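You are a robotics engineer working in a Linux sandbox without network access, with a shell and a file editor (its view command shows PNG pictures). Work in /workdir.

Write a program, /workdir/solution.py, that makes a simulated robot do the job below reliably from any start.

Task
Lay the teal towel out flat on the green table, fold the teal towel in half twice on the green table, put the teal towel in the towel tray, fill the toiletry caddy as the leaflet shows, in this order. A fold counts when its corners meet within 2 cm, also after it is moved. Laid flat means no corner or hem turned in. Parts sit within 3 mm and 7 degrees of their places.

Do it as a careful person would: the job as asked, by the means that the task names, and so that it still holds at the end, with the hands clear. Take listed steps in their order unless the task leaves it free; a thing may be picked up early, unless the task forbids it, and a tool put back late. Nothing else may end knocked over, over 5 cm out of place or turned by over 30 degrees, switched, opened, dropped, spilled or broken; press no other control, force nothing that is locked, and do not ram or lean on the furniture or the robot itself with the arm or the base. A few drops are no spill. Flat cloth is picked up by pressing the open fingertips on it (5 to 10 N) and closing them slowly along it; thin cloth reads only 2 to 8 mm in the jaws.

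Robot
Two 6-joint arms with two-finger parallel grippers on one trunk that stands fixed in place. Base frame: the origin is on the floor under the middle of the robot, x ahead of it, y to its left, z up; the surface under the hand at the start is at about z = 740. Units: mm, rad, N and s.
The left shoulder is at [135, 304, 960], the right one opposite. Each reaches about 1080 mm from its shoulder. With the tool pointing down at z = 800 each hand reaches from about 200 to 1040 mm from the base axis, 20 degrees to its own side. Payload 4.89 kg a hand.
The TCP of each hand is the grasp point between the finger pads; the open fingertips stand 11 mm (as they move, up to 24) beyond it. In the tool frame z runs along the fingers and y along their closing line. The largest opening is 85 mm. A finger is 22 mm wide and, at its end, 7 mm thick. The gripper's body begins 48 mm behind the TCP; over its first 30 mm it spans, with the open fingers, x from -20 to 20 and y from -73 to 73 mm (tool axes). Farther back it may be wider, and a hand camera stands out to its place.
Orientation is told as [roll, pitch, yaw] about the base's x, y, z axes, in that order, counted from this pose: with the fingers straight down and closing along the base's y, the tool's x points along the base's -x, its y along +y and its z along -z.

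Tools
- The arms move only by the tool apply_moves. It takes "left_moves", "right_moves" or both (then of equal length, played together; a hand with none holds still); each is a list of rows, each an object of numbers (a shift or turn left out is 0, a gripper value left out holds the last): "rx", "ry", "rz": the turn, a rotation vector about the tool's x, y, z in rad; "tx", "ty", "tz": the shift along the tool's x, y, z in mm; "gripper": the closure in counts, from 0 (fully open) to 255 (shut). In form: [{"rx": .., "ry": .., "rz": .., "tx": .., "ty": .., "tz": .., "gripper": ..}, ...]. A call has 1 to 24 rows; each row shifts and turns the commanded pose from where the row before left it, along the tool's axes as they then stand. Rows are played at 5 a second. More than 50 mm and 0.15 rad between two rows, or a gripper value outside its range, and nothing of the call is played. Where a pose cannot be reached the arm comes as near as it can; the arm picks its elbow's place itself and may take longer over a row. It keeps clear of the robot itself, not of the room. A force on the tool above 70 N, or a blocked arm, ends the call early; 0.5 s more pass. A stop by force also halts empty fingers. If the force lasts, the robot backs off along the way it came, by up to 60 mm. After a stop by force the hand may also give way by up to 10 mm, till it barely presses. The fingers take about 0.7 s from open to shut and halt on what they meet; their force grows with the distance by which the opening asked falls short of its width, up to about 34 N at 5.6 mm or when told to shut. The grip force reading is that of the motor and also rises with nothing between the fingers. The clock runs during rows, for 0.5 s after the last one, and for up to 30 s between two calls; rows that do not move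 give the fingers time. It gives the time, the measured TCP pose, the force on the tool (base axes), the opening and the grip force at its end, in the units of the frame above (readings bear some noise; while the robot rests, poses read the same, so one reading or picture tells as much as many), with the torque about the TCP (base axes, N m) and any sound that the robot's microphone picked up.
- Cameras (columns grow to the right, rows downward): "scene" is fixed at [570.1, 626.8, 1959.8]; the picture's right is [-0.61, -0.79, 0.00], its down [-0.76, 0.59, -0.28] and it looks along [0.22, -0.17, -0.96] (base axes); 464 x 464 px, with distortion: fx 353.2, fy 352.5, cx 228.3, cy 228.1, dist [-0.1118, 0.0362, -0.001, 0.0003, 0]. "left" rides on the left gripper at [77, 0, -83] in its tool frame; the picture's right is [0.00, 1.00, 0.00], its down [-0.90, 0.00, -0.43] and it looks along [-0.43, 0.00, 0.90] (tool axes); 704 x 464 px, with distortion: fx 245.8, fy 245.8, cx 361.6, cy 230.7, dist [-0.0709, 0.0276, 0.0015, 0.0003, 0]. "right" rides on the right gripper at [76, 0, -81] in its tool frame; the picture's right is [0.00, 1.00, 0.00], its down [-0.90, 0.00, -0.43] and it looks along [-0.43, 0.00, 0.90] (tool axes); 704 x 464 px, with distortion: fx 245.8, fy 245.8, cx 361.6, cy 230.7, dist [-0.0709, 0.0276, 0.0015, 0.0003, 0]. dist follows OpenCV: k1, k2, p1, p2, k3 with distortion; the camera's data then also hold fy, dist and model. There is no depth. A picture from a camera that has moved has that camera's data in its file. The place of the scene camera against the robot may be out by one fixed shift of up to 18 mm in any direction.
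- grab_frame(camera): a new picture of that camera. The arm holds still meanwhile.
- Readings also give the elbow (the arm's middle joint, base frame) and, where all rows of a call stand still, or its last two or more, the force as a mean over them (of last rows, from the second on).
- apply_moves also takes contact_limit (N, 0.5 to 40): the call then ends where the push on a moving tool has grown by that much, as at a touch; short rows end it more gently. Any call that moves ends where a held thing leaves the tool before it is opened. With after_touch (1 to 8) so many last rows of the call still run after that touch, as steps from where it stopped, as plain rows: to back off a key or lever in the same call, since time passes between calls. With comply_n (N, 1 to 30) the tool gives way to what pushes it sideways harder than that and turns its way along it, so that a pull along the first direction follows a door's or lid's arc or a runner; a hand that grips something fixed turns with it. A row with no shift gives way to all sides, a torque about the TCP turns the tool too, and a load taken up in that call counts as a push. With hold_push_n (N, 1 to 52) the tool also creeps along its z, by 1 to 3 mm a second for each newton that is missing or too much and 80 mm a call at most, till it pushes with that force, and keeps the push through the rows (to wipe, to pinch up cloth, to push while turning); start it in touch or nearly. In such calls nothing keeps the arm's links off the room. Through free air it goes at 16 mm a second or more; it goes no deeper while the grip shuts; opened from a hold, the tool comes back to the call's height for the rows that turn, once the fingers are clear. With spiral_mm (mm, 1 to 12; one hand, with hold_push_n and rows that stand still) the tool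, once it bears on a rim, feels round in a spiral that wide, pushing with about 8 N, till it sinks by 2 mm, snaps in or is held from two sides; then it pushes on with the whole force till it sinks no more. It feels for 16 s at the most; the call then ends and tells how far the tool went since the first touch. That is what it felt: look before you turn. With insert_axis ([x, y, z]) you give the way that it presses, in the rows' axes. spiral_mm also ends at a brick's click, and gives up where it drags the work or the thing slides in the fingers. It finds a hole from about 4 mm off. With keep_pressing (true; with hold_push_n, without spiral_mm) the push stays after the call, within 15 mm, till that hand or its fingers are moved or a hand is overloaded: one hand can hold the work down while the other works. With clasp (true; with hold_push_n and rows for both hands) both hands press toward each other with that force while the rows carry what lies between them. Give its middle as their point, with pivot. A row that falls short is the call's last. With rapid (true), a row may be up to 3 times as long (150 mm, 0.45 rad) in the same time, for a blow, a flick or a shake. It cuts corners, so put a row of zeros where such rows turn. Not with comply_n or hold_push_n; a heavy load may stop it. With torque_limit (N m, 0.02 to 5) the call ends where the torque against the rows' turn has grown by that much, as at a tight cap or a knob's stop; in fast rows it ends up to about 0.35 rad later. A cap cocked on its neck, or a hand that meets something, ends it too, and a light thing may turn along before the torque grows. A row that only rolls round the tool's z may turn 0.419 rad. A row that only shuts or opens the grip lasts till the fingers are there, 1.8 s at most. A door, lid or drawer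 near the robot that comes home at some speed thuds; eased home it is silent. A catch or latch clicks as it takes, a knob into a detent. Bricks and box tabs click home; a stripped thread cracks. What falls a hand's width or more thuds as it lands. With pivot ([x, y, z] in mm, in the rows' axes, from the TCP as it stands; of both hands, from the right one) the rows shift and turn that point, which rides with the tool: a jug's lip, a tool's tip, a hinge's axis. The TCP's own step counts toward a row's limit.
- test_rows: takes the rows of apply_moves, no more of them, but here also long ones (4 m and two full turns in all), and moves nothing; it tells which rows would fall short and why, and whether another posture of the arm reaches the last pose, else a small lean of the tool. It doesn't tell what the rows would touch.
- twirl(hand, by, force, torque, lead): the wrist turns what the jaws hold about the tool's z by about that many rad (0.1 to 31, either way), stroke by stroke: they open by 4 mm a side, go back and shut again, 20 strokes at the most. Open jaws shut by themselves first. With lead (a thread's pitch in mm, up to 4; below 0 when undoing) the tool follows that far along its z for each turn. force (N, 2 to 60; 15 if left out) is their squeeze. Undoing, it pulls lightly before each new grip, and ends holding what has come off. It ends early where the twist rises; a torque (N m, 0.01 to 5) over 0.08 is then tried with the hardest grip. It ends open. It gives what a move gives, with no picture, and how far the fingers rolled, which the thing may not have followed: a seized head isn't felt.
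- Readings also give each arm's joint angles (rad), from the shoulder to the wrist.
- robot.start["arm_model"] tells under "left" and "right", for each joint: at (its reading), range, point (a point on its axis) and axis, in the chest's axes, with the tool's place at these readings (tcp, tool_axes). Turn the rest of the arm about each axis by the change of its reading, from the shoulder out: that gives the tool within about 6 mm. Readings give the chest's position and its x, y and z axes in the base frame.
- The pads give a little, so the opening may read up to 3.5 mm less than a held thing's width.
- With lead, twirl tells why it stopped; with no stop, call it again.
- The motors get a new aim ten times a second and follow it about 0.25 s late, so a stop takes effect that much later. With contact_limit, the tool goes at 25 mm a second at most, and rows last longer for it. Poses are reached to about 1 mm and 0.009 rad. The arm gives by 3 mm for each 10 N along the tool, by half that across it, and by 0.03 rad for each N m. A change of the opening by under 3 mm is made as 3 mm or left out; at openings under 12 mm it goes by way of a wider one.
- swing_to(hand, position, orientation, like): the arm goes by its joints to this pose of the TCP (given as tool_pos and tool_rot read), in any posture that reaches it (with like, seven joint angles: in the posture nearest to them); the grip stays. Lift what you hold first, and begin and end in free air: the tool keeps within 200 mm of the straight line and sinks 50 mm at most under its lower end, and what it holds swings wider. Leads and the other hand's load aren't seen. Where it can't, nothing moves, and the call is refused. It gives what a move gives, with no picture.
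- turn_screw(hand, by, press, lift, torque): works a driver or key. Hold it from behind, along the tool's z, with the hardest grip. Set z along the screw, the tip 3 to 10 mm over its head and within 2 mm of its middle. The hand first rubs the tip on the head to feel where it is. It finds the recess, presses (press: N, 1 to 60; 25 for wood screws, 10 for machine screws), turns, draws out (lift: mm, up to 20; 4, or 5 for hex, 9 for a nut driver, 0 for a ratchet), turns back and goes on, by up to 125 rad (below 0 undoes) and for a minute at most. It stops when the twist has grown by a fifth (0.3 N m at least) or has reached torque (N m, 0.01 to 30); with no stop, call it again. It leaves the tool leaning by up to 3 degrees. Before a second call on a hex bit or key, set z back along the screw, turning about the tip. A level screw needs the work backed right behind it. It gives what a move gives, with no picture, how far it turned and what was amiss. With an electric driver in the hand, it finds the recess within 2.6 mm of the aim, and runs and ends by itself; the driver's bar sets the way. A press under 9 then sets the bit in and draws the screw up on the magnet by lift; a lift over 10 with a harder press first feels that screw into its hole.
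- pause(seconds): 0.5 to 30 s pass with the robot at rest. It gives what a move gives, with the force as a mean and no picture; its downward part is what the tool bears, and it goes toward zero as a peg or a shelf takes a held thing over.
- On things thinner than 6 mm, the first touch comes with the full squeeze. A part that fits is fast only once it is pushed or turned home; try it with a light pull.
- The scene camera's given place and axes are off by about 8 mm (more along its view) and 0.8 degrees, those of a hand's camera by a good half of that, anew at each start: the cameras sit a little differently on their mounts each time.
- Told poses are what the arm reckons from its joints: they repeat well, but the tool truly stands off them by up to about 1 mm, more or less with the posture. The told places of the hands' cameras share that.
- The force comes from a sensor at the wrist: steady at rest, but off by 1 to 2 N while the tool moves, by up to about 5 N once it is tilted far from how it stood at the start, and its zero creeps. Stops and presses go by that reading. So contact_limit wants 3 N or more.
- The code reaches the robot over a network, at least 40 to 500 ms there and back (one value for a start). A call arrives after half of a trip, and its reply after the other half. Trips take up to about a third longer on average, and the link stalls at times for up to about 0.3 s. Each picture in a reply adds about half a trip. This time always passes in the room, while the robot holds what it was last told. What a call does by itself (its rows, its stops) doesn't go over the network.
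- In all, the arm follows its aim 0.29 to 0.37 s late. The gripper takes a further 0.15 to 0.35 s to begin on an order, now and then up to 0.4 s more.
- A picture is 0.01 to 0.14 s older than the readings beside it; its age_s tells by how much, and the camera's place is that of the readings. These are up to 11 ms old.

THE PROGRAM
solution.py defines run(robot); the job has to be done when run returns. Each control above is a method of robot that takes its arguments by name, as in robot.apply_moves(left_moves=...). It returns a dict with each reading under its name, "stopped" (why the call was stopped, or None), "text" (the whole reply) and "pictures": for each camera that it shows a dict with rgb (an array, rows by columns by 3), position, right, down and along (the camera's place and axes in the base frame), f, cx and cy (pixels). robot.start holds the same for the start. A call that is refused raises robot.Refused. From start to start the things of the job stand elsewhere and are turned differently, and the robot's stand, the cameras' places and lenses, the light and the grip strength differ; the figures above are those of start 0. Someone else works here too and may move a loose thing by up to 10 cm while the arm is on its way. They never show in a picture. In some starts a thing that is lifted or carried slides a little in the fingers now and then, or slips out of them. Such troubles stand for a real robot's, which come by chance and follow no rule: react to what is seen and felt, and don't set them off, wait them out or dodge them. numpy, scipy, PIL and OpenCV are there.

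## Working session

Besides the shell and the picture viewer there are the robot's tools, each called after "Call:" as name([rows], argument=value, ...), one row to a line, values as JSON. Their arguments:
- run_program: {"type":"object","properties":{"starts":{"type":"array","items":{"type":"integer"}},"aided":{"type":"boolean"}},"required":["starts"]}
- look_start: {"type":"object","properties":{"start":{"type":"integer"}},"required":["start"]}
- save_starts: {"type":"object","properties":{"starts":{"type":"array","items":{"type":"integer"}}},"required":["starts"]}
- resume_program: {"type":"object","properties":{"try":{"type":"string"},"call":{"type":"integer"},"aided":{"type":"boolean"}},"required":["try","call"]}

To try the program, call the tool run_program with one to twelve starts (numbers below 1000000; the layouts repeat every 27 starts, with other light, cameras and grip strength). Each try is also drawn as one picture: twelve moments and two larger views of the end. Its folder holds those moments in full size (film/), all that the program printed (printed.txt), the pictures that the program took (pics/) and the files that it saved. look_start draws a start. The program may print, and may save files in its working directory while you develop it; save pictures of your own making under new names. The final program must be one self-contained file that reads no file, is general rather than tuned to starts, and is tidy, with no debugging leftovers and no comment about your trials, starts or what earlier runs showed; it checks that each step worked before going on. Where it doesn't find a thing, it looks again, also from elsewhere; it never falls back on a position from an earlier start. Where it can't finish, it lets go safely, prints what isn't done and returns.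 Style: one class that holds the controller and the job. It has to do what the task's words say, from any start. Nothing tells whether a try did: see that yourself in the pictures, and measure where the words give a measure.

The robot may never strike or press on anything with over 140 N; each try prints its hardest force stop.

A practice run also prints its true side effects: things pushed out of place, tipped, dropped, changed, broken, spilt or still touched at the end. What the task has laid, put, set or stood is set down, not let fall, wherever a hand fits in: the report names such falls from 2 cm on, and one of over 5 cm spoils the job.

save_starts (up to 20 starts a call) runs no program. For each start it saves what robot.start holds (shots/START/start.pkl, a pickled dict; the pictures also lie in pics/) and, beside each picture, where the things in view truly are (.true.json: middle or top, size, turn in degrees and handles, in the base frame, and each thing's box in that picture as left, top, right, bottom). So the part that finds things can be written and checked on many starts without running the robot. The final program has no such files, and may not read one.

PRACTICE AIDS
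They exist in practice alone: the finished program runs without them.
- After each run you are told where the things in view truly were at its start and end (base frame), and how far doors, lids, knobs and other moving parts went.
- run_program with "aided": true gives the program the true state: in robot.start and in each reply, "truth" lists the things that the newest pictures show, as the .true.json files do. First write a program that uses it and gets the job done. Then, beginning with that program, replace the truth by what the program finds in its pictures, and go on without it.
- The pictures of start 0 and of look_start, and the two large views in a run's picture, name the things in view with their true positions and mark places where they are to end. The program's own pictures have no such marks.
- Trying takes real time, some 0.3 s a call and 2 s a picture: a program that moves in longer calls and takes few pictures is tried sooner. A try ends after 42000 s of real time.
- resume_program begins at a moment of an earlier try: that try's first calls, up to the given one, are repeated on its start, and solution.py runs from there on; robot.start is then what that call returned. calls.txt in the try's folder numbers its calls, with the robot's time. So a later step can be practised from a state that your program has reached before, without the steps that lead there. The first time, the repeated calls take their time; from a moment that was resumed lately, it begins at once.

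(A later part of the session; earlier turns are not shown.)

View /tmp/a.png

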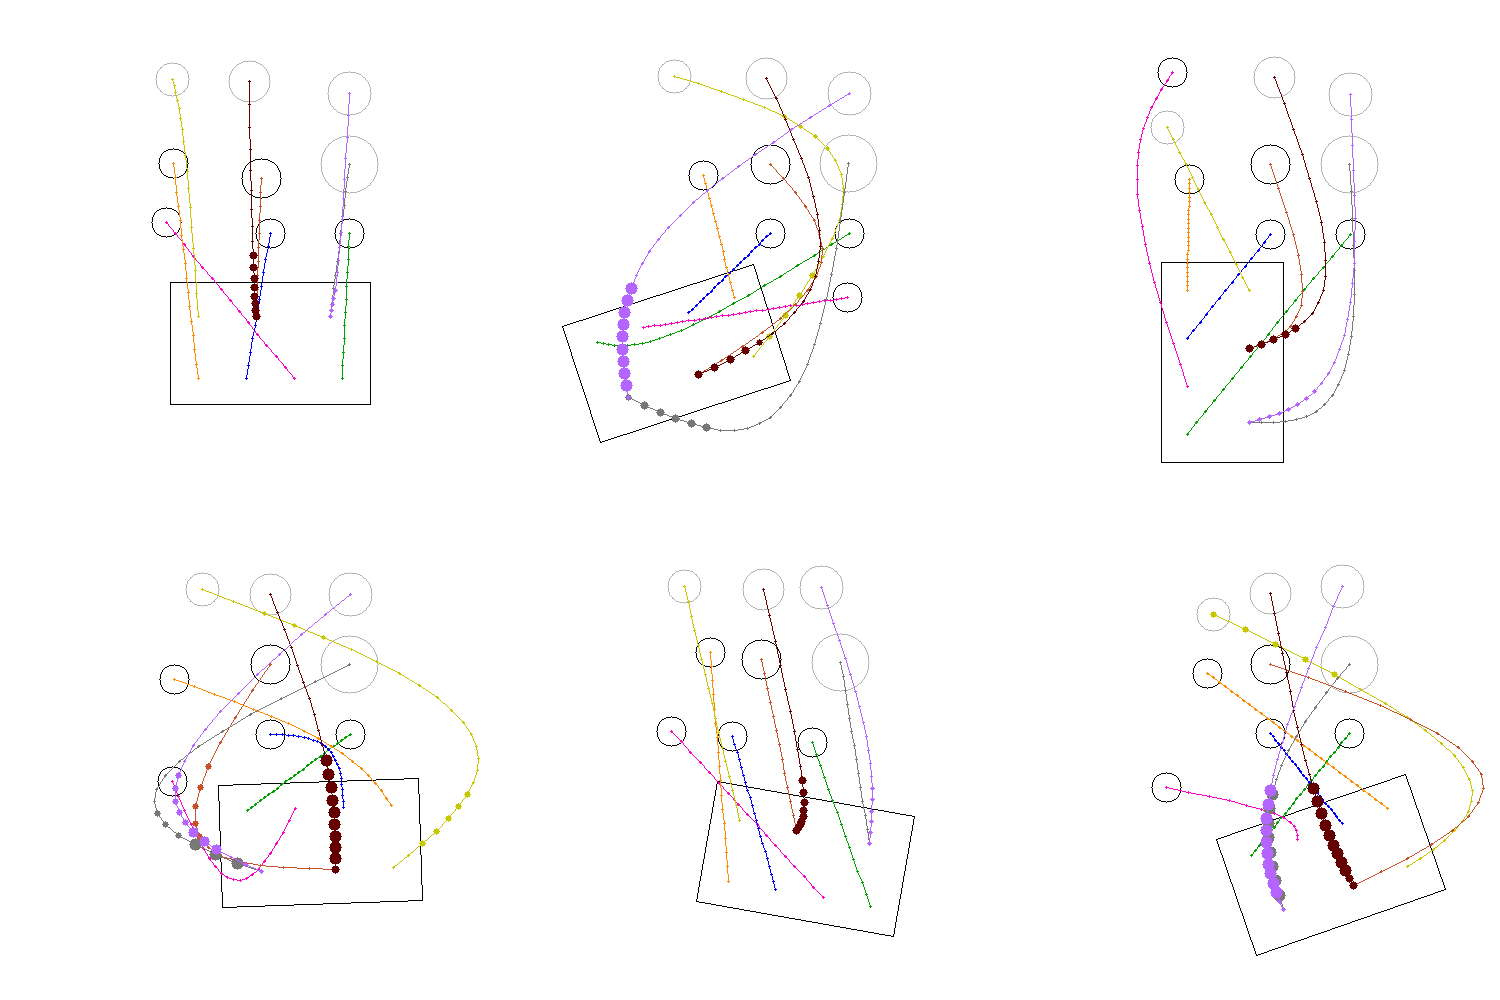

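```bash
cd /workdir; wc -l src/*.py; cat src/00_head.py src/10_motion.py
```

```text
  376 src/00_head.py
   80 src/10_motion.py
  149 src/20_see.py
  589 src/30_towel.py
   51 src/35_job.py
  378 src/40_caddy.py
    4 src/90_run.py
 1627 total
"""Lay a towel flat, fold it twice, put it in its tray and fill a toiletry caddy.

Lengths are in mm and angles in rad. Towel work is planned in table coordinates (u, v):
u runs along the near edge toward the tray, v runs into the table from that edge.
"""
import itertools
import math
from collections import namedtuple

import cv2
import numpy as np
from scipy import ndimage, optimize
from scipy.spatial.transform import Rotation

PI = math.pi
UP = np.array([0.0, 0.0, 1.0])

# Robot
HANDS = ('left', 'right')
TOOL_DOWN = np.diag([-1.0, 1.0, -1.0])
ARM_BASE = {'left': np.array([60.0, 420.0, 960.0]), 'right': np.array([60.0, -420.0, 960.0])}
MAX_STRETCH = 812.0
MAX_WRIST = 2.9
NEAREST_WRIST = 342.0
TIP = 24.0
HAND_HULL = np.array([(sign * x, side * y, z) for sign in (-1, 1) for side in (-1, 1) for x, y, z in (
    (11, 25, TIP), (11, 45, -15), (20, 0, -48), (20, 40, -48), (20, 73, -48), (42, 25, -78))] + [(95, -22, -70), (95, 22, -70), (60, 0, -70)])

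# Colours as log(R/G), log(B/G), log(G), each relative to the table top
PALETTE = {
    'table': (0, 0, -.1), 'teal': (-.39, .11, -.4), 'board': (.23, -.11, -.1), 'wood': (.33, -.28, 0),
    'dark wood': (.38, -.38, -.8), 'white': (.12, .1, .3), 'grey': (.1, .05, -.5), 'green': (-.27, -.24, -.45),
    'pink': (.53, .22, -.3), 'blue': (-.33, .5, -.5), 'orange': (.6, -.62, -.3), 'lavender': (.26, .28, 0),
    'yellow': (.27, -1, .1), 'terracotta': (.52, -.15, -.25), 'brown': (.41, -.13, -.68)}

# Towel and tray
TOWEL_WIDTH = 295.0
TOWEL_LENGTH = 410.0
LAYER = 5.0
INSET = 16.0
OVERHANG = 27.0
FOLDED_SIZES = {1: (208.0, 304.0), 2: (151.0, 208.0)}
LAYER_CREEP = np.array([(0, -2), (-3, -3), (3, 3), (4, 5)])
WHOLE_LANE = (-20, 230), 420, 1
TRAY_INSIDE = (228.0, 288.0)
TRAY_HEIGHT = 28.0
MAP_PITCH = 1.5
MAP = np.stack(np.meshgrid(np.arange(-360, 640, MAP_PITCH), np.arange(-90, 600, MAP_PITCH)), -1)

# inward: the direction that halves the corner; flaw: how far it is from a sharp right angle between straight edges
Corner = namedtuple('Corner', 'point inward flaw')
Shape = namedtuple('Shape', 'line corners area')

# Caddy: x runs from the leaflet's left to its right, y from front to back
BOARD_HEIGHT = 9.0
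CADDY_SIZE = (200.0, 122.0)
CADDY_HEIGHT = 20.0
POCKET_DEPTH = 10.0
POCKET_PLAY = 1.2
BOTTLE_WIDTH = 30.0
BOTTLE_BODY = 62.0
LABEL_HALF_ANGLE = 1.34
OVER_LOW_PARTS = 41.0
OVER_ALL_PARTS = 106.0

# top: diameter or sides of the top face; foot: the same of what enters a pocket;
# hold: how far the fingertips reach down from the top; seat: height of the foot over the pocket's floor
Part = namedtuple('Part', 'name colour top foot height hold place seat')
PARTS = (
    Part('shampoo', 'green', (22,), (30,), 77, 12, (-72, 35), 0),
    Part('conditioner', 'pink', (22,), (30,), 77, 12, (-24, 35), 0),
    Part('shower gel', 'blue', (22,), (30,), 77, 12, (24, 35), 0),
    Part('body lotion', 'orange', (22,), (30,), 77, 12, (72, 35), 0),
    Part('lip balm tin', 'yellow', (34,), (34,), 23, 8, (72, -27), 0),
    Part('cotton bud pot', 'terracotta', (40,), (40,), 50, 18, (14, -27), 0),
    Part('soap dish', 'white', (58, 46), (58, 46), 20, 6.5, (-60, -27), 0),
    Part('pot lid', 'brown', (42,), None, 17, 7, (14, -27), 43),
    Part('soap', 'lavender', (44, 32), None, 15.5, 4.5, (-60, -27), 12.5))
BOTTLES = PARTS[:4]
TALL = {part for part in PARTS if part.height > 30}


# ---------------------------------------------------------------- geometry

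def wrap(angle, period=2 * PI):
    return (angle + period / 2) % period - period / 2


def unit(angle):
    return np.stack([np.cos(angle), np.sin(angle)], -1)


def bearing(vector):
    return math.atan2(vector[1], vector[0])


def norm(vectors):
    return np.linalg.norm(vectors, axis=-1)


def turned(points, angle):
    cos, sin = math.cos(angle), math.sin(angle)
    return np.asarray(points, float) @ np.array([[cos, sin], [-sin, cos]])


def placed(spot, points):
    """Points given in the axes of a spot (x, y, turn), in the axes that the spot is given in."""
    return spot[:2] + turned(points, spot[2])


def raised(points, z):
    points = np.asarray(points, float)
    return np.concatenate([points, np.broadcast_to(z, points.shape[:-1])[..., None]], -1)


def grid(centre, half, pitch):
    steps = np.arange(-half, half + pitch / 2, pitch)
    return np.stack(np.meshgrid(steps, steps), -1) + centre


def outline(size, count=32):
    """Points and outward normals of a circle (one size) or a rectangle (two), about the origin."""
    if len(size) == 1:
        normals = unit(np.arange(count) * 2 * PI / count)
        return normals * size[0] / 2, normals
    normals = np.repeat(unit(np.arange(4) * PI / 2), count // 4, 0)
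    sideways = np.tile(np.linspace(-.7, .7, count // 4), 4)[:, None] * turned(normals, PI / 2)
    return (normals + sideways) * size / 2, normals


def outside(points, size):
    """How far points lie outside a circle or rectangle about the origin; negative within."""
    if len(size) == 1:
        return norm(points) - size[0] / 2
    return (np.abs(points) - np.divide(size, 2)).max(-1)


def fingertip(opening):
    """How far the fingertips stand beyond the TCP."""
    return np.interp(opening, (23, 44, 58, 85), (24.3, 22.4, 19.8, 11.4))


def attitude(yaw, lean=(0, 0)):
    """Tool axes for a yaw and a lean (a level vector: where the fingers tilt to, and by how much)."""
    turn = Rotation.from_rotvec([lean[1], -lean[0], 0]) * Rotation.from_rotvec([0, 0, yaw])
    return turn.as_matrix() @ TOOL_DOWN


def posture(hand, position, axes):
    """Stretch of the arm, the bearing of its first joint and the turn of its last one for a tool pose."""
    wrist = position - 242 * axes[:, 2] - ARM_BASE[hand]
    radius = math.sqrt(max(wrist[0] ** 2 + wrist[1] ** 2 - 134 ** 2, 1))
    swing = bearing(wrist) + math.atan2(134, radius) * (1 if hand == 'left' else -1)
    ahead = raised(unit(swing), 0)
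    link = np.cross(axes[:, 2], np.cross(UP, ahead))
    link /= norm(link)
    turn = math.atan2(np.cross(link, axes[:, 0]) @ axes[:, 2], -link @ axes[:, 0])
    return math.hypot(radius - 100 * link @ ahead, wrist[2] - 100 * link[2]), swing, turn


def coordinates(hand, position, axes):
    """A pose as position, yaw and lean, the yaw unwrapped so that blending stays in the wrist's range."""
    level = norm(axes[:2, 2])
    lean = axes[:2, 2] * math.atan2(level, -axes[2, 2]) / max(level, 1e-9)
    spin = (attitude(0, lean) @ TOOL_DOWN).T @ axes @ TOOL_DOWN
    yaw = sum(posture(hand, position, axes)[1:])
    return np.r_[position, yaw + wrap(bearing(spin[:, 0]) - yaw), lean]


def azimuth(hand, point):
    return bearing(point[:2] - ARM_BASE[hand][:2])


def distance(hand, point):
    return norm(point[..., :2] - ARM_BASE[hand][:2])


def within_reach(hand, position, axes):
    """The pose, drawn toward the arm's base as far as the arm's length asks."""
    while posture(hand, position, axes)[0] > MAX_STRETCH + 2 and distance(hand, position) > 300:
        position = position - raised(2 * unit(azimuth(hand, position)), 0)
    return position, axes


def aim(hand, tip, yaw, toward, lean=0.0):
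    """The pose with the fingertips at a point that leans toward a bearing no more than it has to."""
    for lean in np.arange(lean, max(lean + .01, 1.3), .02):
        axes = attitude(yaw, lean * unit(toward))
        position = tip - TIP * axes[:, 2]
        if posture(hand, position, axes)[0] < MAX_STRETCH:
            break
    return position, axes


def outward(hand, tip, lean=0.0, roll=0.0):
    """The pose that reaches farthest: leaning away from the arm's base, the camera on top unless rolled."""
    for aside in np.arange(.08, .5, .02):
        toward = azimuth(hand, tip) + (-aside if hand == 'left' else aside)
        pose = aim(hand, tip, toward + PI + roll, toward, lean)
        if abs(posture(hand, *pose)[2]) < MAX_WRIST + .04:
            break
    return pose


# ---------------------------------------------------------------- pictures

def remounted(view, error):
    """The view with its camera shifted and turned by a mount error, in the camera's own axes."""
    position, axes = view['told']
    return dict(view, position=position + error[:3] @ axes, axes=Rotation.from_rotvec(error[3:]).as_matrix() @ axes)


def project(view, points):
    local = (points - view['position']) @ view['axes'].T
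    depth = np.maximum(local[..., 2], 1e-3)
    x, y = local[..., 0] / depth, local[..., 1] / depth
    k1, k2, p1, p2, k3 = view['dist']
    r2 = x * x + y * y
    gain = 1 + k1 * r2 + k2 * r2 ** 2 + k3 * r2 ** 3
    pixels = np.stack([view['cx'] + view['f'] * (x * gain + 2 * p1 * x * y + p2 * (r2 + 2 * x * x)),
                       view['cy'] + view['fy'] * (y * gain + 2 * p2 * x * y + p1 * (r2 + 2 * y * y))], -1)
    return np.where(r2[..., None] < 4, pixels, -1e4)


def sample(view, image, points):
    """An image's values where points (rows by columns by 3) appear; NaN where they are out of sight."""
    return cv2.remap(image, project(view, points).astype(np.float32), None, cv2.INTER_LINEAR,
                     borderMode=cv2.BORDER_CONSTANT, borderValue=(np.nan,) * 4)


def share(views, colours, points):
    """In what share of the views that see them the points have one of these colours."""
    wanted = [list(PALETTE).index(colour) for colour in colours]
    seen = np.array([sample(view, np.where(view['hidden'], np.nan, np.isin(view['label'], wanted)).astype(np.float32),
                            points) for view in views])
    return np.nansum(seen, 0) / np.maximum(np.isfinite(seen).sum(0), 1)


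def find_edges(view, points, normals, reach, rising):
    """Search across an outline for its edge; gives which points have one, its pixels and its pixel normals."""
    steps = np.arange(-reach - .5, reach + .6, .25)
    profiles = sample(view, view['contrast'], points[:, None] + steps[:, None] * normals[:, None])
    slopes = ndimage.gaussian_filter1d(np.nan_to_num(profiles), 2, axis=1, order=1, mode='nearest') * 4
    strength = slopes[..., 0] if rising else norm(slopes)
    rows, best = np.arange(len(points)), strength[:, 2:-2].argmax(1) + 2
    before, peak, after = (strength[rows, best + shift] for shift in (-1, 0, 1))
    found = np.isfinite(profiles).all((1, 2)) & (peak >= np.maximum(before, after)) & (peak > (2 if rising else 5))
    offsets = steps[best] + .125 * np.clip((before - after) / (before - 2 * peak + after - 1e-9), -1, 1)
    edge = (points + offsets[:, None] * normals)[found]
    pixels = project(view, edge)
    across = turned(project(view, edge + .1 * np.cross(normals[found], UP)) - pixels, PI / 2)
    return found, pixels, across / norm(across)[:, None]


def fit_outline(views, model, guess, slack, reaches, rising=False, far_side=False, mount=False):
    """Fit model(parameters) -> (points, normals) to the edges in the views.

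    slack holds each parameter's expected spread about the guess. With mount, the last six parameters
    are the camera's mount error. Gives the parameters and the share of the outline that agrees.
    """
    def cameras(x):
        return [remounted(view, x[-6:]) for view in views] if mount else views

    def misses(x):
        points = model(x)[0]
        return np.concatenate([((project(view, points[used]) - pixels) * across).sum(1)
                               for view, (used, pixels, across) in zip(cameras(x), edges)])

    fitted = guess = np.array(guess, float)
    for reach in reaches:
        points, normals = model(fitted)
        edges, sought = [], 0
        for view in cameras(fitted):
            sight = points - view['position']
            facing = (sight * normals).sum(1) > -.08 * norm(sight) if far_side else np.ones(len(points), bool)
            used = np.flatnonzero(facing & np.isfinite(sample(view, view['contrast'], points[None])[0, :, 0]))
            if len(used):
                found, pixels, across = find_edges(view, points[used], normals[used], reach, rising)
                edges.append((used[found], pixels, across))
            else:
                edges.append((used, np.zeros((0, 2)), np.zeros((0, 2))))
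            sought += len(used)
        fitted = optimize.least_squares(lambda x: np.r_[misses(x), (x - guess) / slack * .3], fitted, x_scale=slack,
                                        loss='cauchy', f_scale=reach / 3).x
    return fitted, (np.abs(misses(fitted)) < .7).sum() / max(sought, 24)


def flat_model(points, normals):
    """Model of a level outline with the parameters x, y, z, yaw."""
    return lambda x: (raised(turned(points, x[3]) + x[:2], x[2]), raised(turned(normals, x[3]), 0))


def top_model(part):
    """Model of a part's top with the parameters x, y, z, yaw and the lean of a tool that points straight at it."""
    points, normals = (raised(column, 0) for column in outline(part.top))

    def model(x):
        turn = attitude(x[3], x[4:]) @ TOOL_DOWN
        return points @ turn.T + x[:3], normals @ turn.T

    return model


def match(area, size, pitch):
    """For each cell, how well an area fills a circle or rectangle there and ends around it, and at what yaw."""
    cells = grid(0, pitch * math.ceil((norm(size) / 2 + 7) / pitch), pitch)
    yaws = np.arange(0, PI, PI / 24) if len(size) == 2 else [0.0]
    scores = []
    for yaw in yaws:
        gap = outside(turned(cells, -yaw), size)
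        within, around = gap < -1, (gap > 1.5) & (gap < 6)
        scores.append(cv2.filter2D(area, -1, within / within.sum() - around / around.sum(), borderType=cv2.BORDER_CONSTANT))
    return np.max(scores, 0), np.asarray(yaws)[np.argmax(scores, 0)]


def largest(mask):
    labels, count = ndimage.label(mask)
    return labels == np.bincount(labels[mask]).argmax() if count else mask


def lowest_tips(mask, points):
    """The downward tips of the largest patch in a mask over an upright grid of points, its rows rising."""
    mask = largest(mask)
    rows = ndimage.gaussian_filter1d(np.where(mask.any(0), mask.argmax(0), len(mask)).astype(float), .7)
    tips = np.flatnonzero((rows == ndimage.minimum_filter1d(rows, 21)) & (rows < rows.min() + 50) & mask.any(0))
    return [points[mask[:, column].argmax(), column] for column in tips]


def hem_ends(view, points):
    """How much each point looks like the end of a hem in a view from the side, and where it shows: up and aside."""
    centre = points.mean(0) - view['position']
    ahead = raised(unit(bearing(centre)), 0)
    plane = np.array([np.cross(UP, ahead), UP])
    tint = np.nan_to_num(sample(view, view['tint'], points.mean(0) + grid(0, 70, .5) @ plane))
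    teal = ndimage.maximum_filter(ndimage.uniform_filter((tint[..., 0] < -.1) * 1.0, (6, 3)), (1, 7))
    aside, up = (norm(ndimage.gaussian_filter(tint[..., ::2] * (1, .6), (2, 1.5, 0), order)) for order in ((0, 1, 0), (1, 0, 0)))
    rays = points - view['position']
    shown = (rays * (centre @ ahead / (rays @ ahead))[:, None] - centre) @ plane[::-1].T
    return ndimage.map_coordinates(teal * np.tanh(np.maximum(aside - up / 2, 0) / .04), (shown.T + 70) * 2, order=1), shown


def crossing(one, other):
    """Where two rays, each given by its start and a point near its target, pass each other, and by how much they miss."""
    (a, along_a), (b, along_b) = ((start, through - start) for start, through in (one, other))
    spans = np.linalg.lstsq(np.c_[along_a, -along_b], b - a, rcond=None)[0].clip(.7, 1.3)
    a, b = a + spans[0] * along_a, b + spans[1] * along_b
    return (a + b) / 2, norm(a - b)


def straight_line(points):
    """A point on the line through some points, its direction from the first to the last, and their scatter."""
    centre = points.mean(0)
    _, spread, axes = np.linalg.svd(points - centre, full_matrices=False)
    return centre, axes[0] * np.sign(axes[0] @ (points[-1] - points[0])), spread[1] / math.sqrt(len(points))


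def trace(mask):
    """The outline, the convex corners and the area of the largest patch in a mask over MAP."""
    mask = largest(ndimage.binary_opening(mask))
    if mask.sum() < 1500:
        return None
    columns, rows = max(cv2.findContours(mask.astype(np.uint8), cv2.RETR_EXTERNAL, cv2.CHAIN_APPROX_NONE)[0], key=len)[:, 0].T
    line = ndimage.gaussian_filter1d(MAP[rows, columns], 1, axis=0, mode='wrap')
    run = np.cumsum(norm(line - np.roll(line, 1, 0)))
    line = np.stack([np.interp(np.arange(0, run[-1], 2), run, axis, period=run[-1]) for axis in line.T], -1)
    before, after = line - np.roll(line, 9, 0), np.roll(line, -9, 0) - line
    bend = np.arctan2((turned(before, -PI / 2) * after).sum(1), (before * after).sum(1))
    corners = []
    for index in np.flatnonzero((bend > .8) & (bend == ndimage.maximum_filter1d(bend, 19, mode='wrap'))):
        (a, along_a, rough_a), (b, along_b, rough_b) = (
            straight_line(line[(index + side * np.arange(4, 24)) % len(line)]) for side in (-1, 1))
        point = a + along_a * np.linalg.lstsq(np.c_[along_a, -along_b], b - a, rcond=None)[0][0]
        blunt = norm(line - point).min()
        flaw = 12 * abs(along_a @ along_b) + 3 * (rough_a + rough_b) + blunt
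        corners.append(Corner(point if blunt < 10 else line[index], unit(bearing(along_a + along_b)), flaw))
    return Shape(line, corners, cv2.contourArea(line.astype(np.float32)))


class Housekeeper:
    """Controls the robot and does the job."""

    def __init__(self, robot):
        self.robot = robot
        self.reading = robot.start
        self.mount = {camera: np.zeros(6) for camera in (*HANDS, 'scene')}
        self.tints = dict.fromkeys(self.mount, (0, np.float32([-.13, -.1, 5.2])))
        self.table_z = 740.0
        self.origin = self.heading = self.board = self.caddy = None
        self.towel_view = WHOLE_LANE
        self.clearance = np.full(MAP.shape[:2], 999.0)
        self.last_seen = {}
        self.seated = set()

    # ------------------------------------------------------------ moving

    def pose(self, hand):
        rotation = Rotation.from_euler('xyz', self.reading[hand + '_tool_rot'])
        return np.array(self.reading[hand + '_tool_pos'], float), rotation.as_matrix() @ TOOL_DOWN

    def opening(self, hand):
        return self.reading[hand + '_opening']

    def play(self, rows, **options):
        """Play rows, given by hand, as far as they are in reach; False if a call was stopped."""
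        for first in range(0, len(next(iter(rows.values()))), 24):
            moves = {hand + '_moves': rows[hand][first:first + 24] for hand in rows}
            self.reading = self.robot.apply_moves(**moves, **options)
            if self.reading['stopped'] or 'out of reach' in self.reading['text']:
                break
        return not self.reading['stopped']

    def move(self, *stations, step=45.0, opening=None, rest=1, retreat=True, **options):
        """Go through stations, each a dict of hand: (position, axes); False if the hands did not get there.

        Hands that run into something go back a little on the way that they came.
        """
        rows = {hand: [] for hand in stations[0]}
        path = {hand: [self.pose(hand)] for hand in rows}
        grip = {} if opening is None else {'gripper': round((85 - opening) * 3)}
        for station in stations:
            legs = {hand: (coordinates(hand, *path[hand][-1]), coordinates(hand, *within_reach(hand, *station[hand]))) for hand in rows}
            count = max(math.ceil(max(norm(b[:3] - a[:3]) / step, (abs(b[3] - a[3]) + norm(b[4:] - a[4:])) / .148, .1))
                        for a, b in legs.values())
            for hand, (a, b) in legs.items():
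                for blend in np.linspace(a, b, count + 1)[1:]:
                    (position, axes), following = path[hand][-1], attitude(blend[3], blend[4:])
                    change = np.r_[(blend[:3] - position) @ axes, Rotation.from_matrix(axes.T @ following).as_rotvec()]
                    rows[hand].append(dict(zip(('tx', 'ty', 'tz', 'rx', 'ry', 'rz'), change.tolist()), **grip))
                    path[hand].append((blend[:3], following))
        if self.play({hand: rows[hand] + [{}] * rest for hand in rows}, **options):
            return all(norm(self.pose(hand)[0] - path[hand][-1][0]) < 50 for hand in rows)
        if retreat and any(words in self.reading['stopped'] for words in ('passed its limit', 'something outside')):
            reached = sum(norm([pose[0] for pose in path[hand]] - self.pose(hand)[0]) for hand in rows).argmin()
            self.move({hand: path[hand][max(reached - math.ceil(60 / step), 0)] for hand in rows}, step=8, retreat=False)
        return False

    def shift(self, hands, offset, **options):
        return self.move({hand: (self.pose(hand)[0] + offset, self.pose(hand)[1]) for hand in hands}, **options)

    def set_fingers(self, hands, opening):
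        self.play({hand: [{'gripper': round((85 - opening) * 3)}] for hand in hands})

    def go(self, position, axes, **options):
        return self.move({'left': (position, axes)}, **options)

    def park(self, hand):
        """Raise a hand and take it back beside the robot."""
        position, axes = self.pose(hand)
        home = raised(ARM_BASE[hand][:2] + (380, 100 if hand == 'left' else 0), self.table_z + 330)
        inward = (home - position) * (1, 1, 0) * .1
        self.move({hand: (raised((position + inward)[:2], max(position[2], self.table_z + 220)), axes)},
                  {hand: (home, attitude(0 if hand == 'left' else 1.5))}, opening=85, rest=0)

    def can_turn_to(self, xy, yaw):
        """Whether the left wrist reaches this yaw with the tool upright."""
        return abs(posture('left', raised(xy, 900), attitude(yaw))[2]) < MAX_WRIST
```

```bash
cd /workdir; cat src/20_see.py
```

```text
    # ------------------------------------------------------------ looking

    def world(self, uv, height=0.0):
        """Base-frame points from table coordinates and a height over the table."""
        return raised(self.origin + turned(np.multiply(uv, (1, -1)), self.heading), self.table_z + np.asarray(height))

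    def on_table(self, points):
        return turned(np.asarray(points)[..., :2] - self.origin, -self.heading) * (1, -1)

    def look(self, camera='left', load=None):
        picture = self.robot.grab_frame(camera=camera)['pictures'][camera]
        told = picture['position'], np.array([picture['right'], picture['down'], picture['along']])
        view = remounted(dict(picture, told=told), self.mount[camera])
        view['hidden'] = self.gripper_mask(camera, view, load)
        rgb = cv2.GaussianBlur(picture['rgb'].astype(np.float32), (0, 0), .7)
        tint = np.log(rgb + 6) @ np.float32([[1, 0, 0], [-1, -1, 1], [0, 1, 0]])
        tint -= self.table_tint(camera, view, tint)
        view['label'] = np.argmin([norm((tint - np.float32(colour)) * np.float32([1, 1, .22])) for colour in PALETTE.values()], 0)
        tint[view['hidden']] = rgb[view['hidden']] = np.nan
        view['tint'] = tint
        view['contrast'] = rgb @ np.float32([[1, .3, 1, 0], [0, .3, -1, -1], [-.5, .3, 0, 1]])
        return view

    def table_tint(self, camera, view, tint):
        """The commonest greenish tint at the table's height, from the camera's widest view downward so far."""
        seen = sample(view, tint, raised(grid((900, 200), 1100, 30), self.table_z)).reshape(-1, 3)
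        seen = seen[(seen[:, 0] + seen[:, 1] < -.07) & (np.abs(seen[:, 0] - seen[:, 1]) < .4) & (seen[:, 2] > 4.6)]
        alike = norm(seen[:, None, :2] - seen[:, :2]) < .035
        if view['axes'][2, 2] < -.5 and alike.sum(1).max(initial=0) > self.tints[camera][0]:
            self.tints[camera] = alike.sum(1).max(), np.median(seen[alike[alike.sum(1).argmax()]], 0)
        return self.tints[camera][1]

    def gripper_mask(self, camera, view, load):
        """The pixels of a hand's camera that its own fingers and palm hide, and a part that it holds."""
        mask = np.zeros(view['rgb'].shape[:2], np.uint8)
        if camera in HANDS:
            position, axes = self.pose(camera)
            margin = 2 if self.mount[camera].any() else 8
            inner, tip = self.opening(camera) / 2, fingertip(self.opening(camera))
            finger = np.array([(inner - margin, tip + margin), (inner + 10 + margin, tip + margin),
                               (inner - margin, tip - 45), (inner + 40 + margin, tip - 46), (85, -62), (25, -62)])
            bodies = [[(x, y, z) for y, z in profile for x in (-12 - margin, 14 + margin)]
                      for profile in (finger, finger * (-1, 1), [(-45, -46), (45, -46), (-45, -62), (45, -62)])]
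            if load:
                rim = outline([norm(load.foot or load.top) + 6])[0]
                bodies.append(np.vstack([raised(rim, tip - load.hold + depth) for depth in (-4, load.height + 4)]))
            for body in bodies:
                pixels = project(view, position + body @ axes.T)
                cv2.fillConvexPoly(mask, cv2.convexHull(pixels[pixels[:, 0] > -5e3].astype(np.int32)), 1)
        return mask > 0

    def look_at(self, target, span, turn, lean=0.0, hand='left'):
        """A picture from a hand a span away from a target; turn is the wrist's, lean is away from the camera."""
        yaw = azimuth(hand, target) + (.2 if hand == 'left' else -.2) + turn
        axes = attitude(yaw, -lean * unit(yaw + PI * (abs(turn) < 2)))
        position = target - axes @ (np.array([-.2, 0, .98]) * span + (77, 0, -83))
        self.move({hand: (position, axes)}, opening=85, rest=2)
        return self.look(hand)

    def find_table(self):
        """Set table coordinates from the scene camera."""
        for _ in range(3):
            for hand in HANDS:
                self.park(hand)
            view = self.look('scene')
            cells = grid((900, 200), 1100, 5)
            tint = sample(view, view['tint'], raised(cells, self.table_z))
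            top = largest(ndimage.binary_opening((norm(tint[..., :2]) < .06) & (np.abs(tint[..., 2]) < .6), iterations=2))
            if not top.any():
                continue
            centre, sides, degrees = cv2.minAreaRect(cells[top].astype(np.float32))
            if min(sides) > 500:
                inward = math.radians(degrees + 90 * (sides[0] > sides[1]))
                inward += PI * (unit(inward) @ centre < 0)
                self.heading = wrap(inward + PI / 2)
                self.origin = centre - unit(inward) * min(sides) / 2
                return view
        raise RuntimeError('the table was not found')

    def table_patch(self, view, side):
        """The middle of the wooden thing that stands on one side of the table's near half (+1: toward u)."""
        cells = grid((side * 330, 310), 300, 5)
        wooden = share([view], ('board', 'wood', 'dark wood', 'orange'), self.world(cells, 10)) > .5
        labels, count = ndimage.label(ndimage.binary_opening(ndimage.binary_closing(wooden, iterations=2), iterations=4))
        if not count:
            return np.array([side * 330.0, 210.0])
        return cells[labels == np.bincount(labels[labels > 0]).argmax()].mean(0)

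    # ------------------------------------------------------------ the caddy's place, and the camera's

    def caddy_outline(self):
        """Edges of the caddy's top that are in the open, with normals that point onto the wood."""
        points, normals = outline(CADDY_SIZE, 48)
        edges = [(points, -normals)]
        for part in PARTS:
            if part.foot and part not in self.seated:
                points, normals = outline(np.add(part.foot, POCKET_PLAY))
                edges.append((points + part.place, normals))
        return tuple(np.vstack(column) for column in zip(*edges))

    def search_caddy(self, view):
        """The caddy's rough x, y, z, yaw in one view, wherever and however it stands."""
        top = self.table_z + BOARD_HEIGHT + CADDY_HEIGHT
        cells = grid(view['position'][:2], 360, 2)
        slopes = np.gradient(sample(view, view['contrast'], raised(cells, top))[..., 0])[::-1]
        slopes = [cv2.GaussianBlur(np.nan_to_num(slope / (np.hypot(*slopes) + 4)), (0, 0), 1) for slope in slopes]
        points, normals = self.caddy_outline()
        best = -1, None
        for yaw in np.arange(-PI, PI, PI / 60):
            columns, rows = np.round(turned(points, yaw) / 2).astype(int).T + 60
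            score = 0
            for slope, weights in zip(slopes, turned(normals, yaw).T):
                kernel = np.zeros((121, 121), np.float32)
                np.add.at(kernel, (rows, columns), weights / len(points))
                score = score + cv2.filter2D(slope, -1, kernel, borderType=cv2.BORDER_CONSTANT)
            if score.max() > best[0]:
                best = score.max(), np.r_[cells.reshape(-1, 2)[score.argmax()], top, yaw]
        return best[1]

    def calibrate(self, hand):
        """Look at the caddy from several sides, and fit its place together with the hand camera's mount error."""
        model = flat_model(*self.caddy_outline())
        for offset in ((0, 60), (0, 160), (-120, 60), (0, -40)):
            view = self.look_at(self.world(self.board + offset), 330, PI / 2, hand=hand)
            caddy, agreement = fit_outline([view], model, self.search_caddy(view), (9, 9, 9, .1), (5, 3, 2), rising=True)
            if agreement < .5:
                continue
            views = [view] + [self.look_at(caddy[:3], 210, turn, lean, hand)
                              for turn, lean in ((2.5, 0), (.5, 0), (.5, .5), (-1.3, .5), (-1.7, 0))]
            fitted, agreement = fit_outline(views, model, np.r_[caddy, np.zeros(6)], (9, 9, 9, .1, 9, 9, 9, .02, .02, .02),
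                                            (9, 9, 5, 3, 2, 1.5), rising=True, mount=True)
            if agreement > .6:
                self.caddy, self.mount[hand] = fitted[:4], fitted[4:]
                self.table_z = self.caddy[2] - CADDY_HEIGHT - BOARD_HEIGHT
                return
        raise RuntimeError('the caddy was not found')

    def track_caddy(self, views):
        """Update the caddy's place from views of it; False if it is not to be seen."""
        model = flat_model(*self.caddy_outline())
        for search in (False, True):
            guess = self.search_caddy(views[-1]) if search else self.caddy.copy()
            guess[2] = self.table_z + BOARD_HEIGHT + CADDY_HEIGHT
            fitted, agreement = fit_outline(views, model, guess, (5, 5, .005, .05), (3, 2, 1.2), rising=True)
            if agreement > .4:
                self.caddy = fitted
                return True
        return False
```

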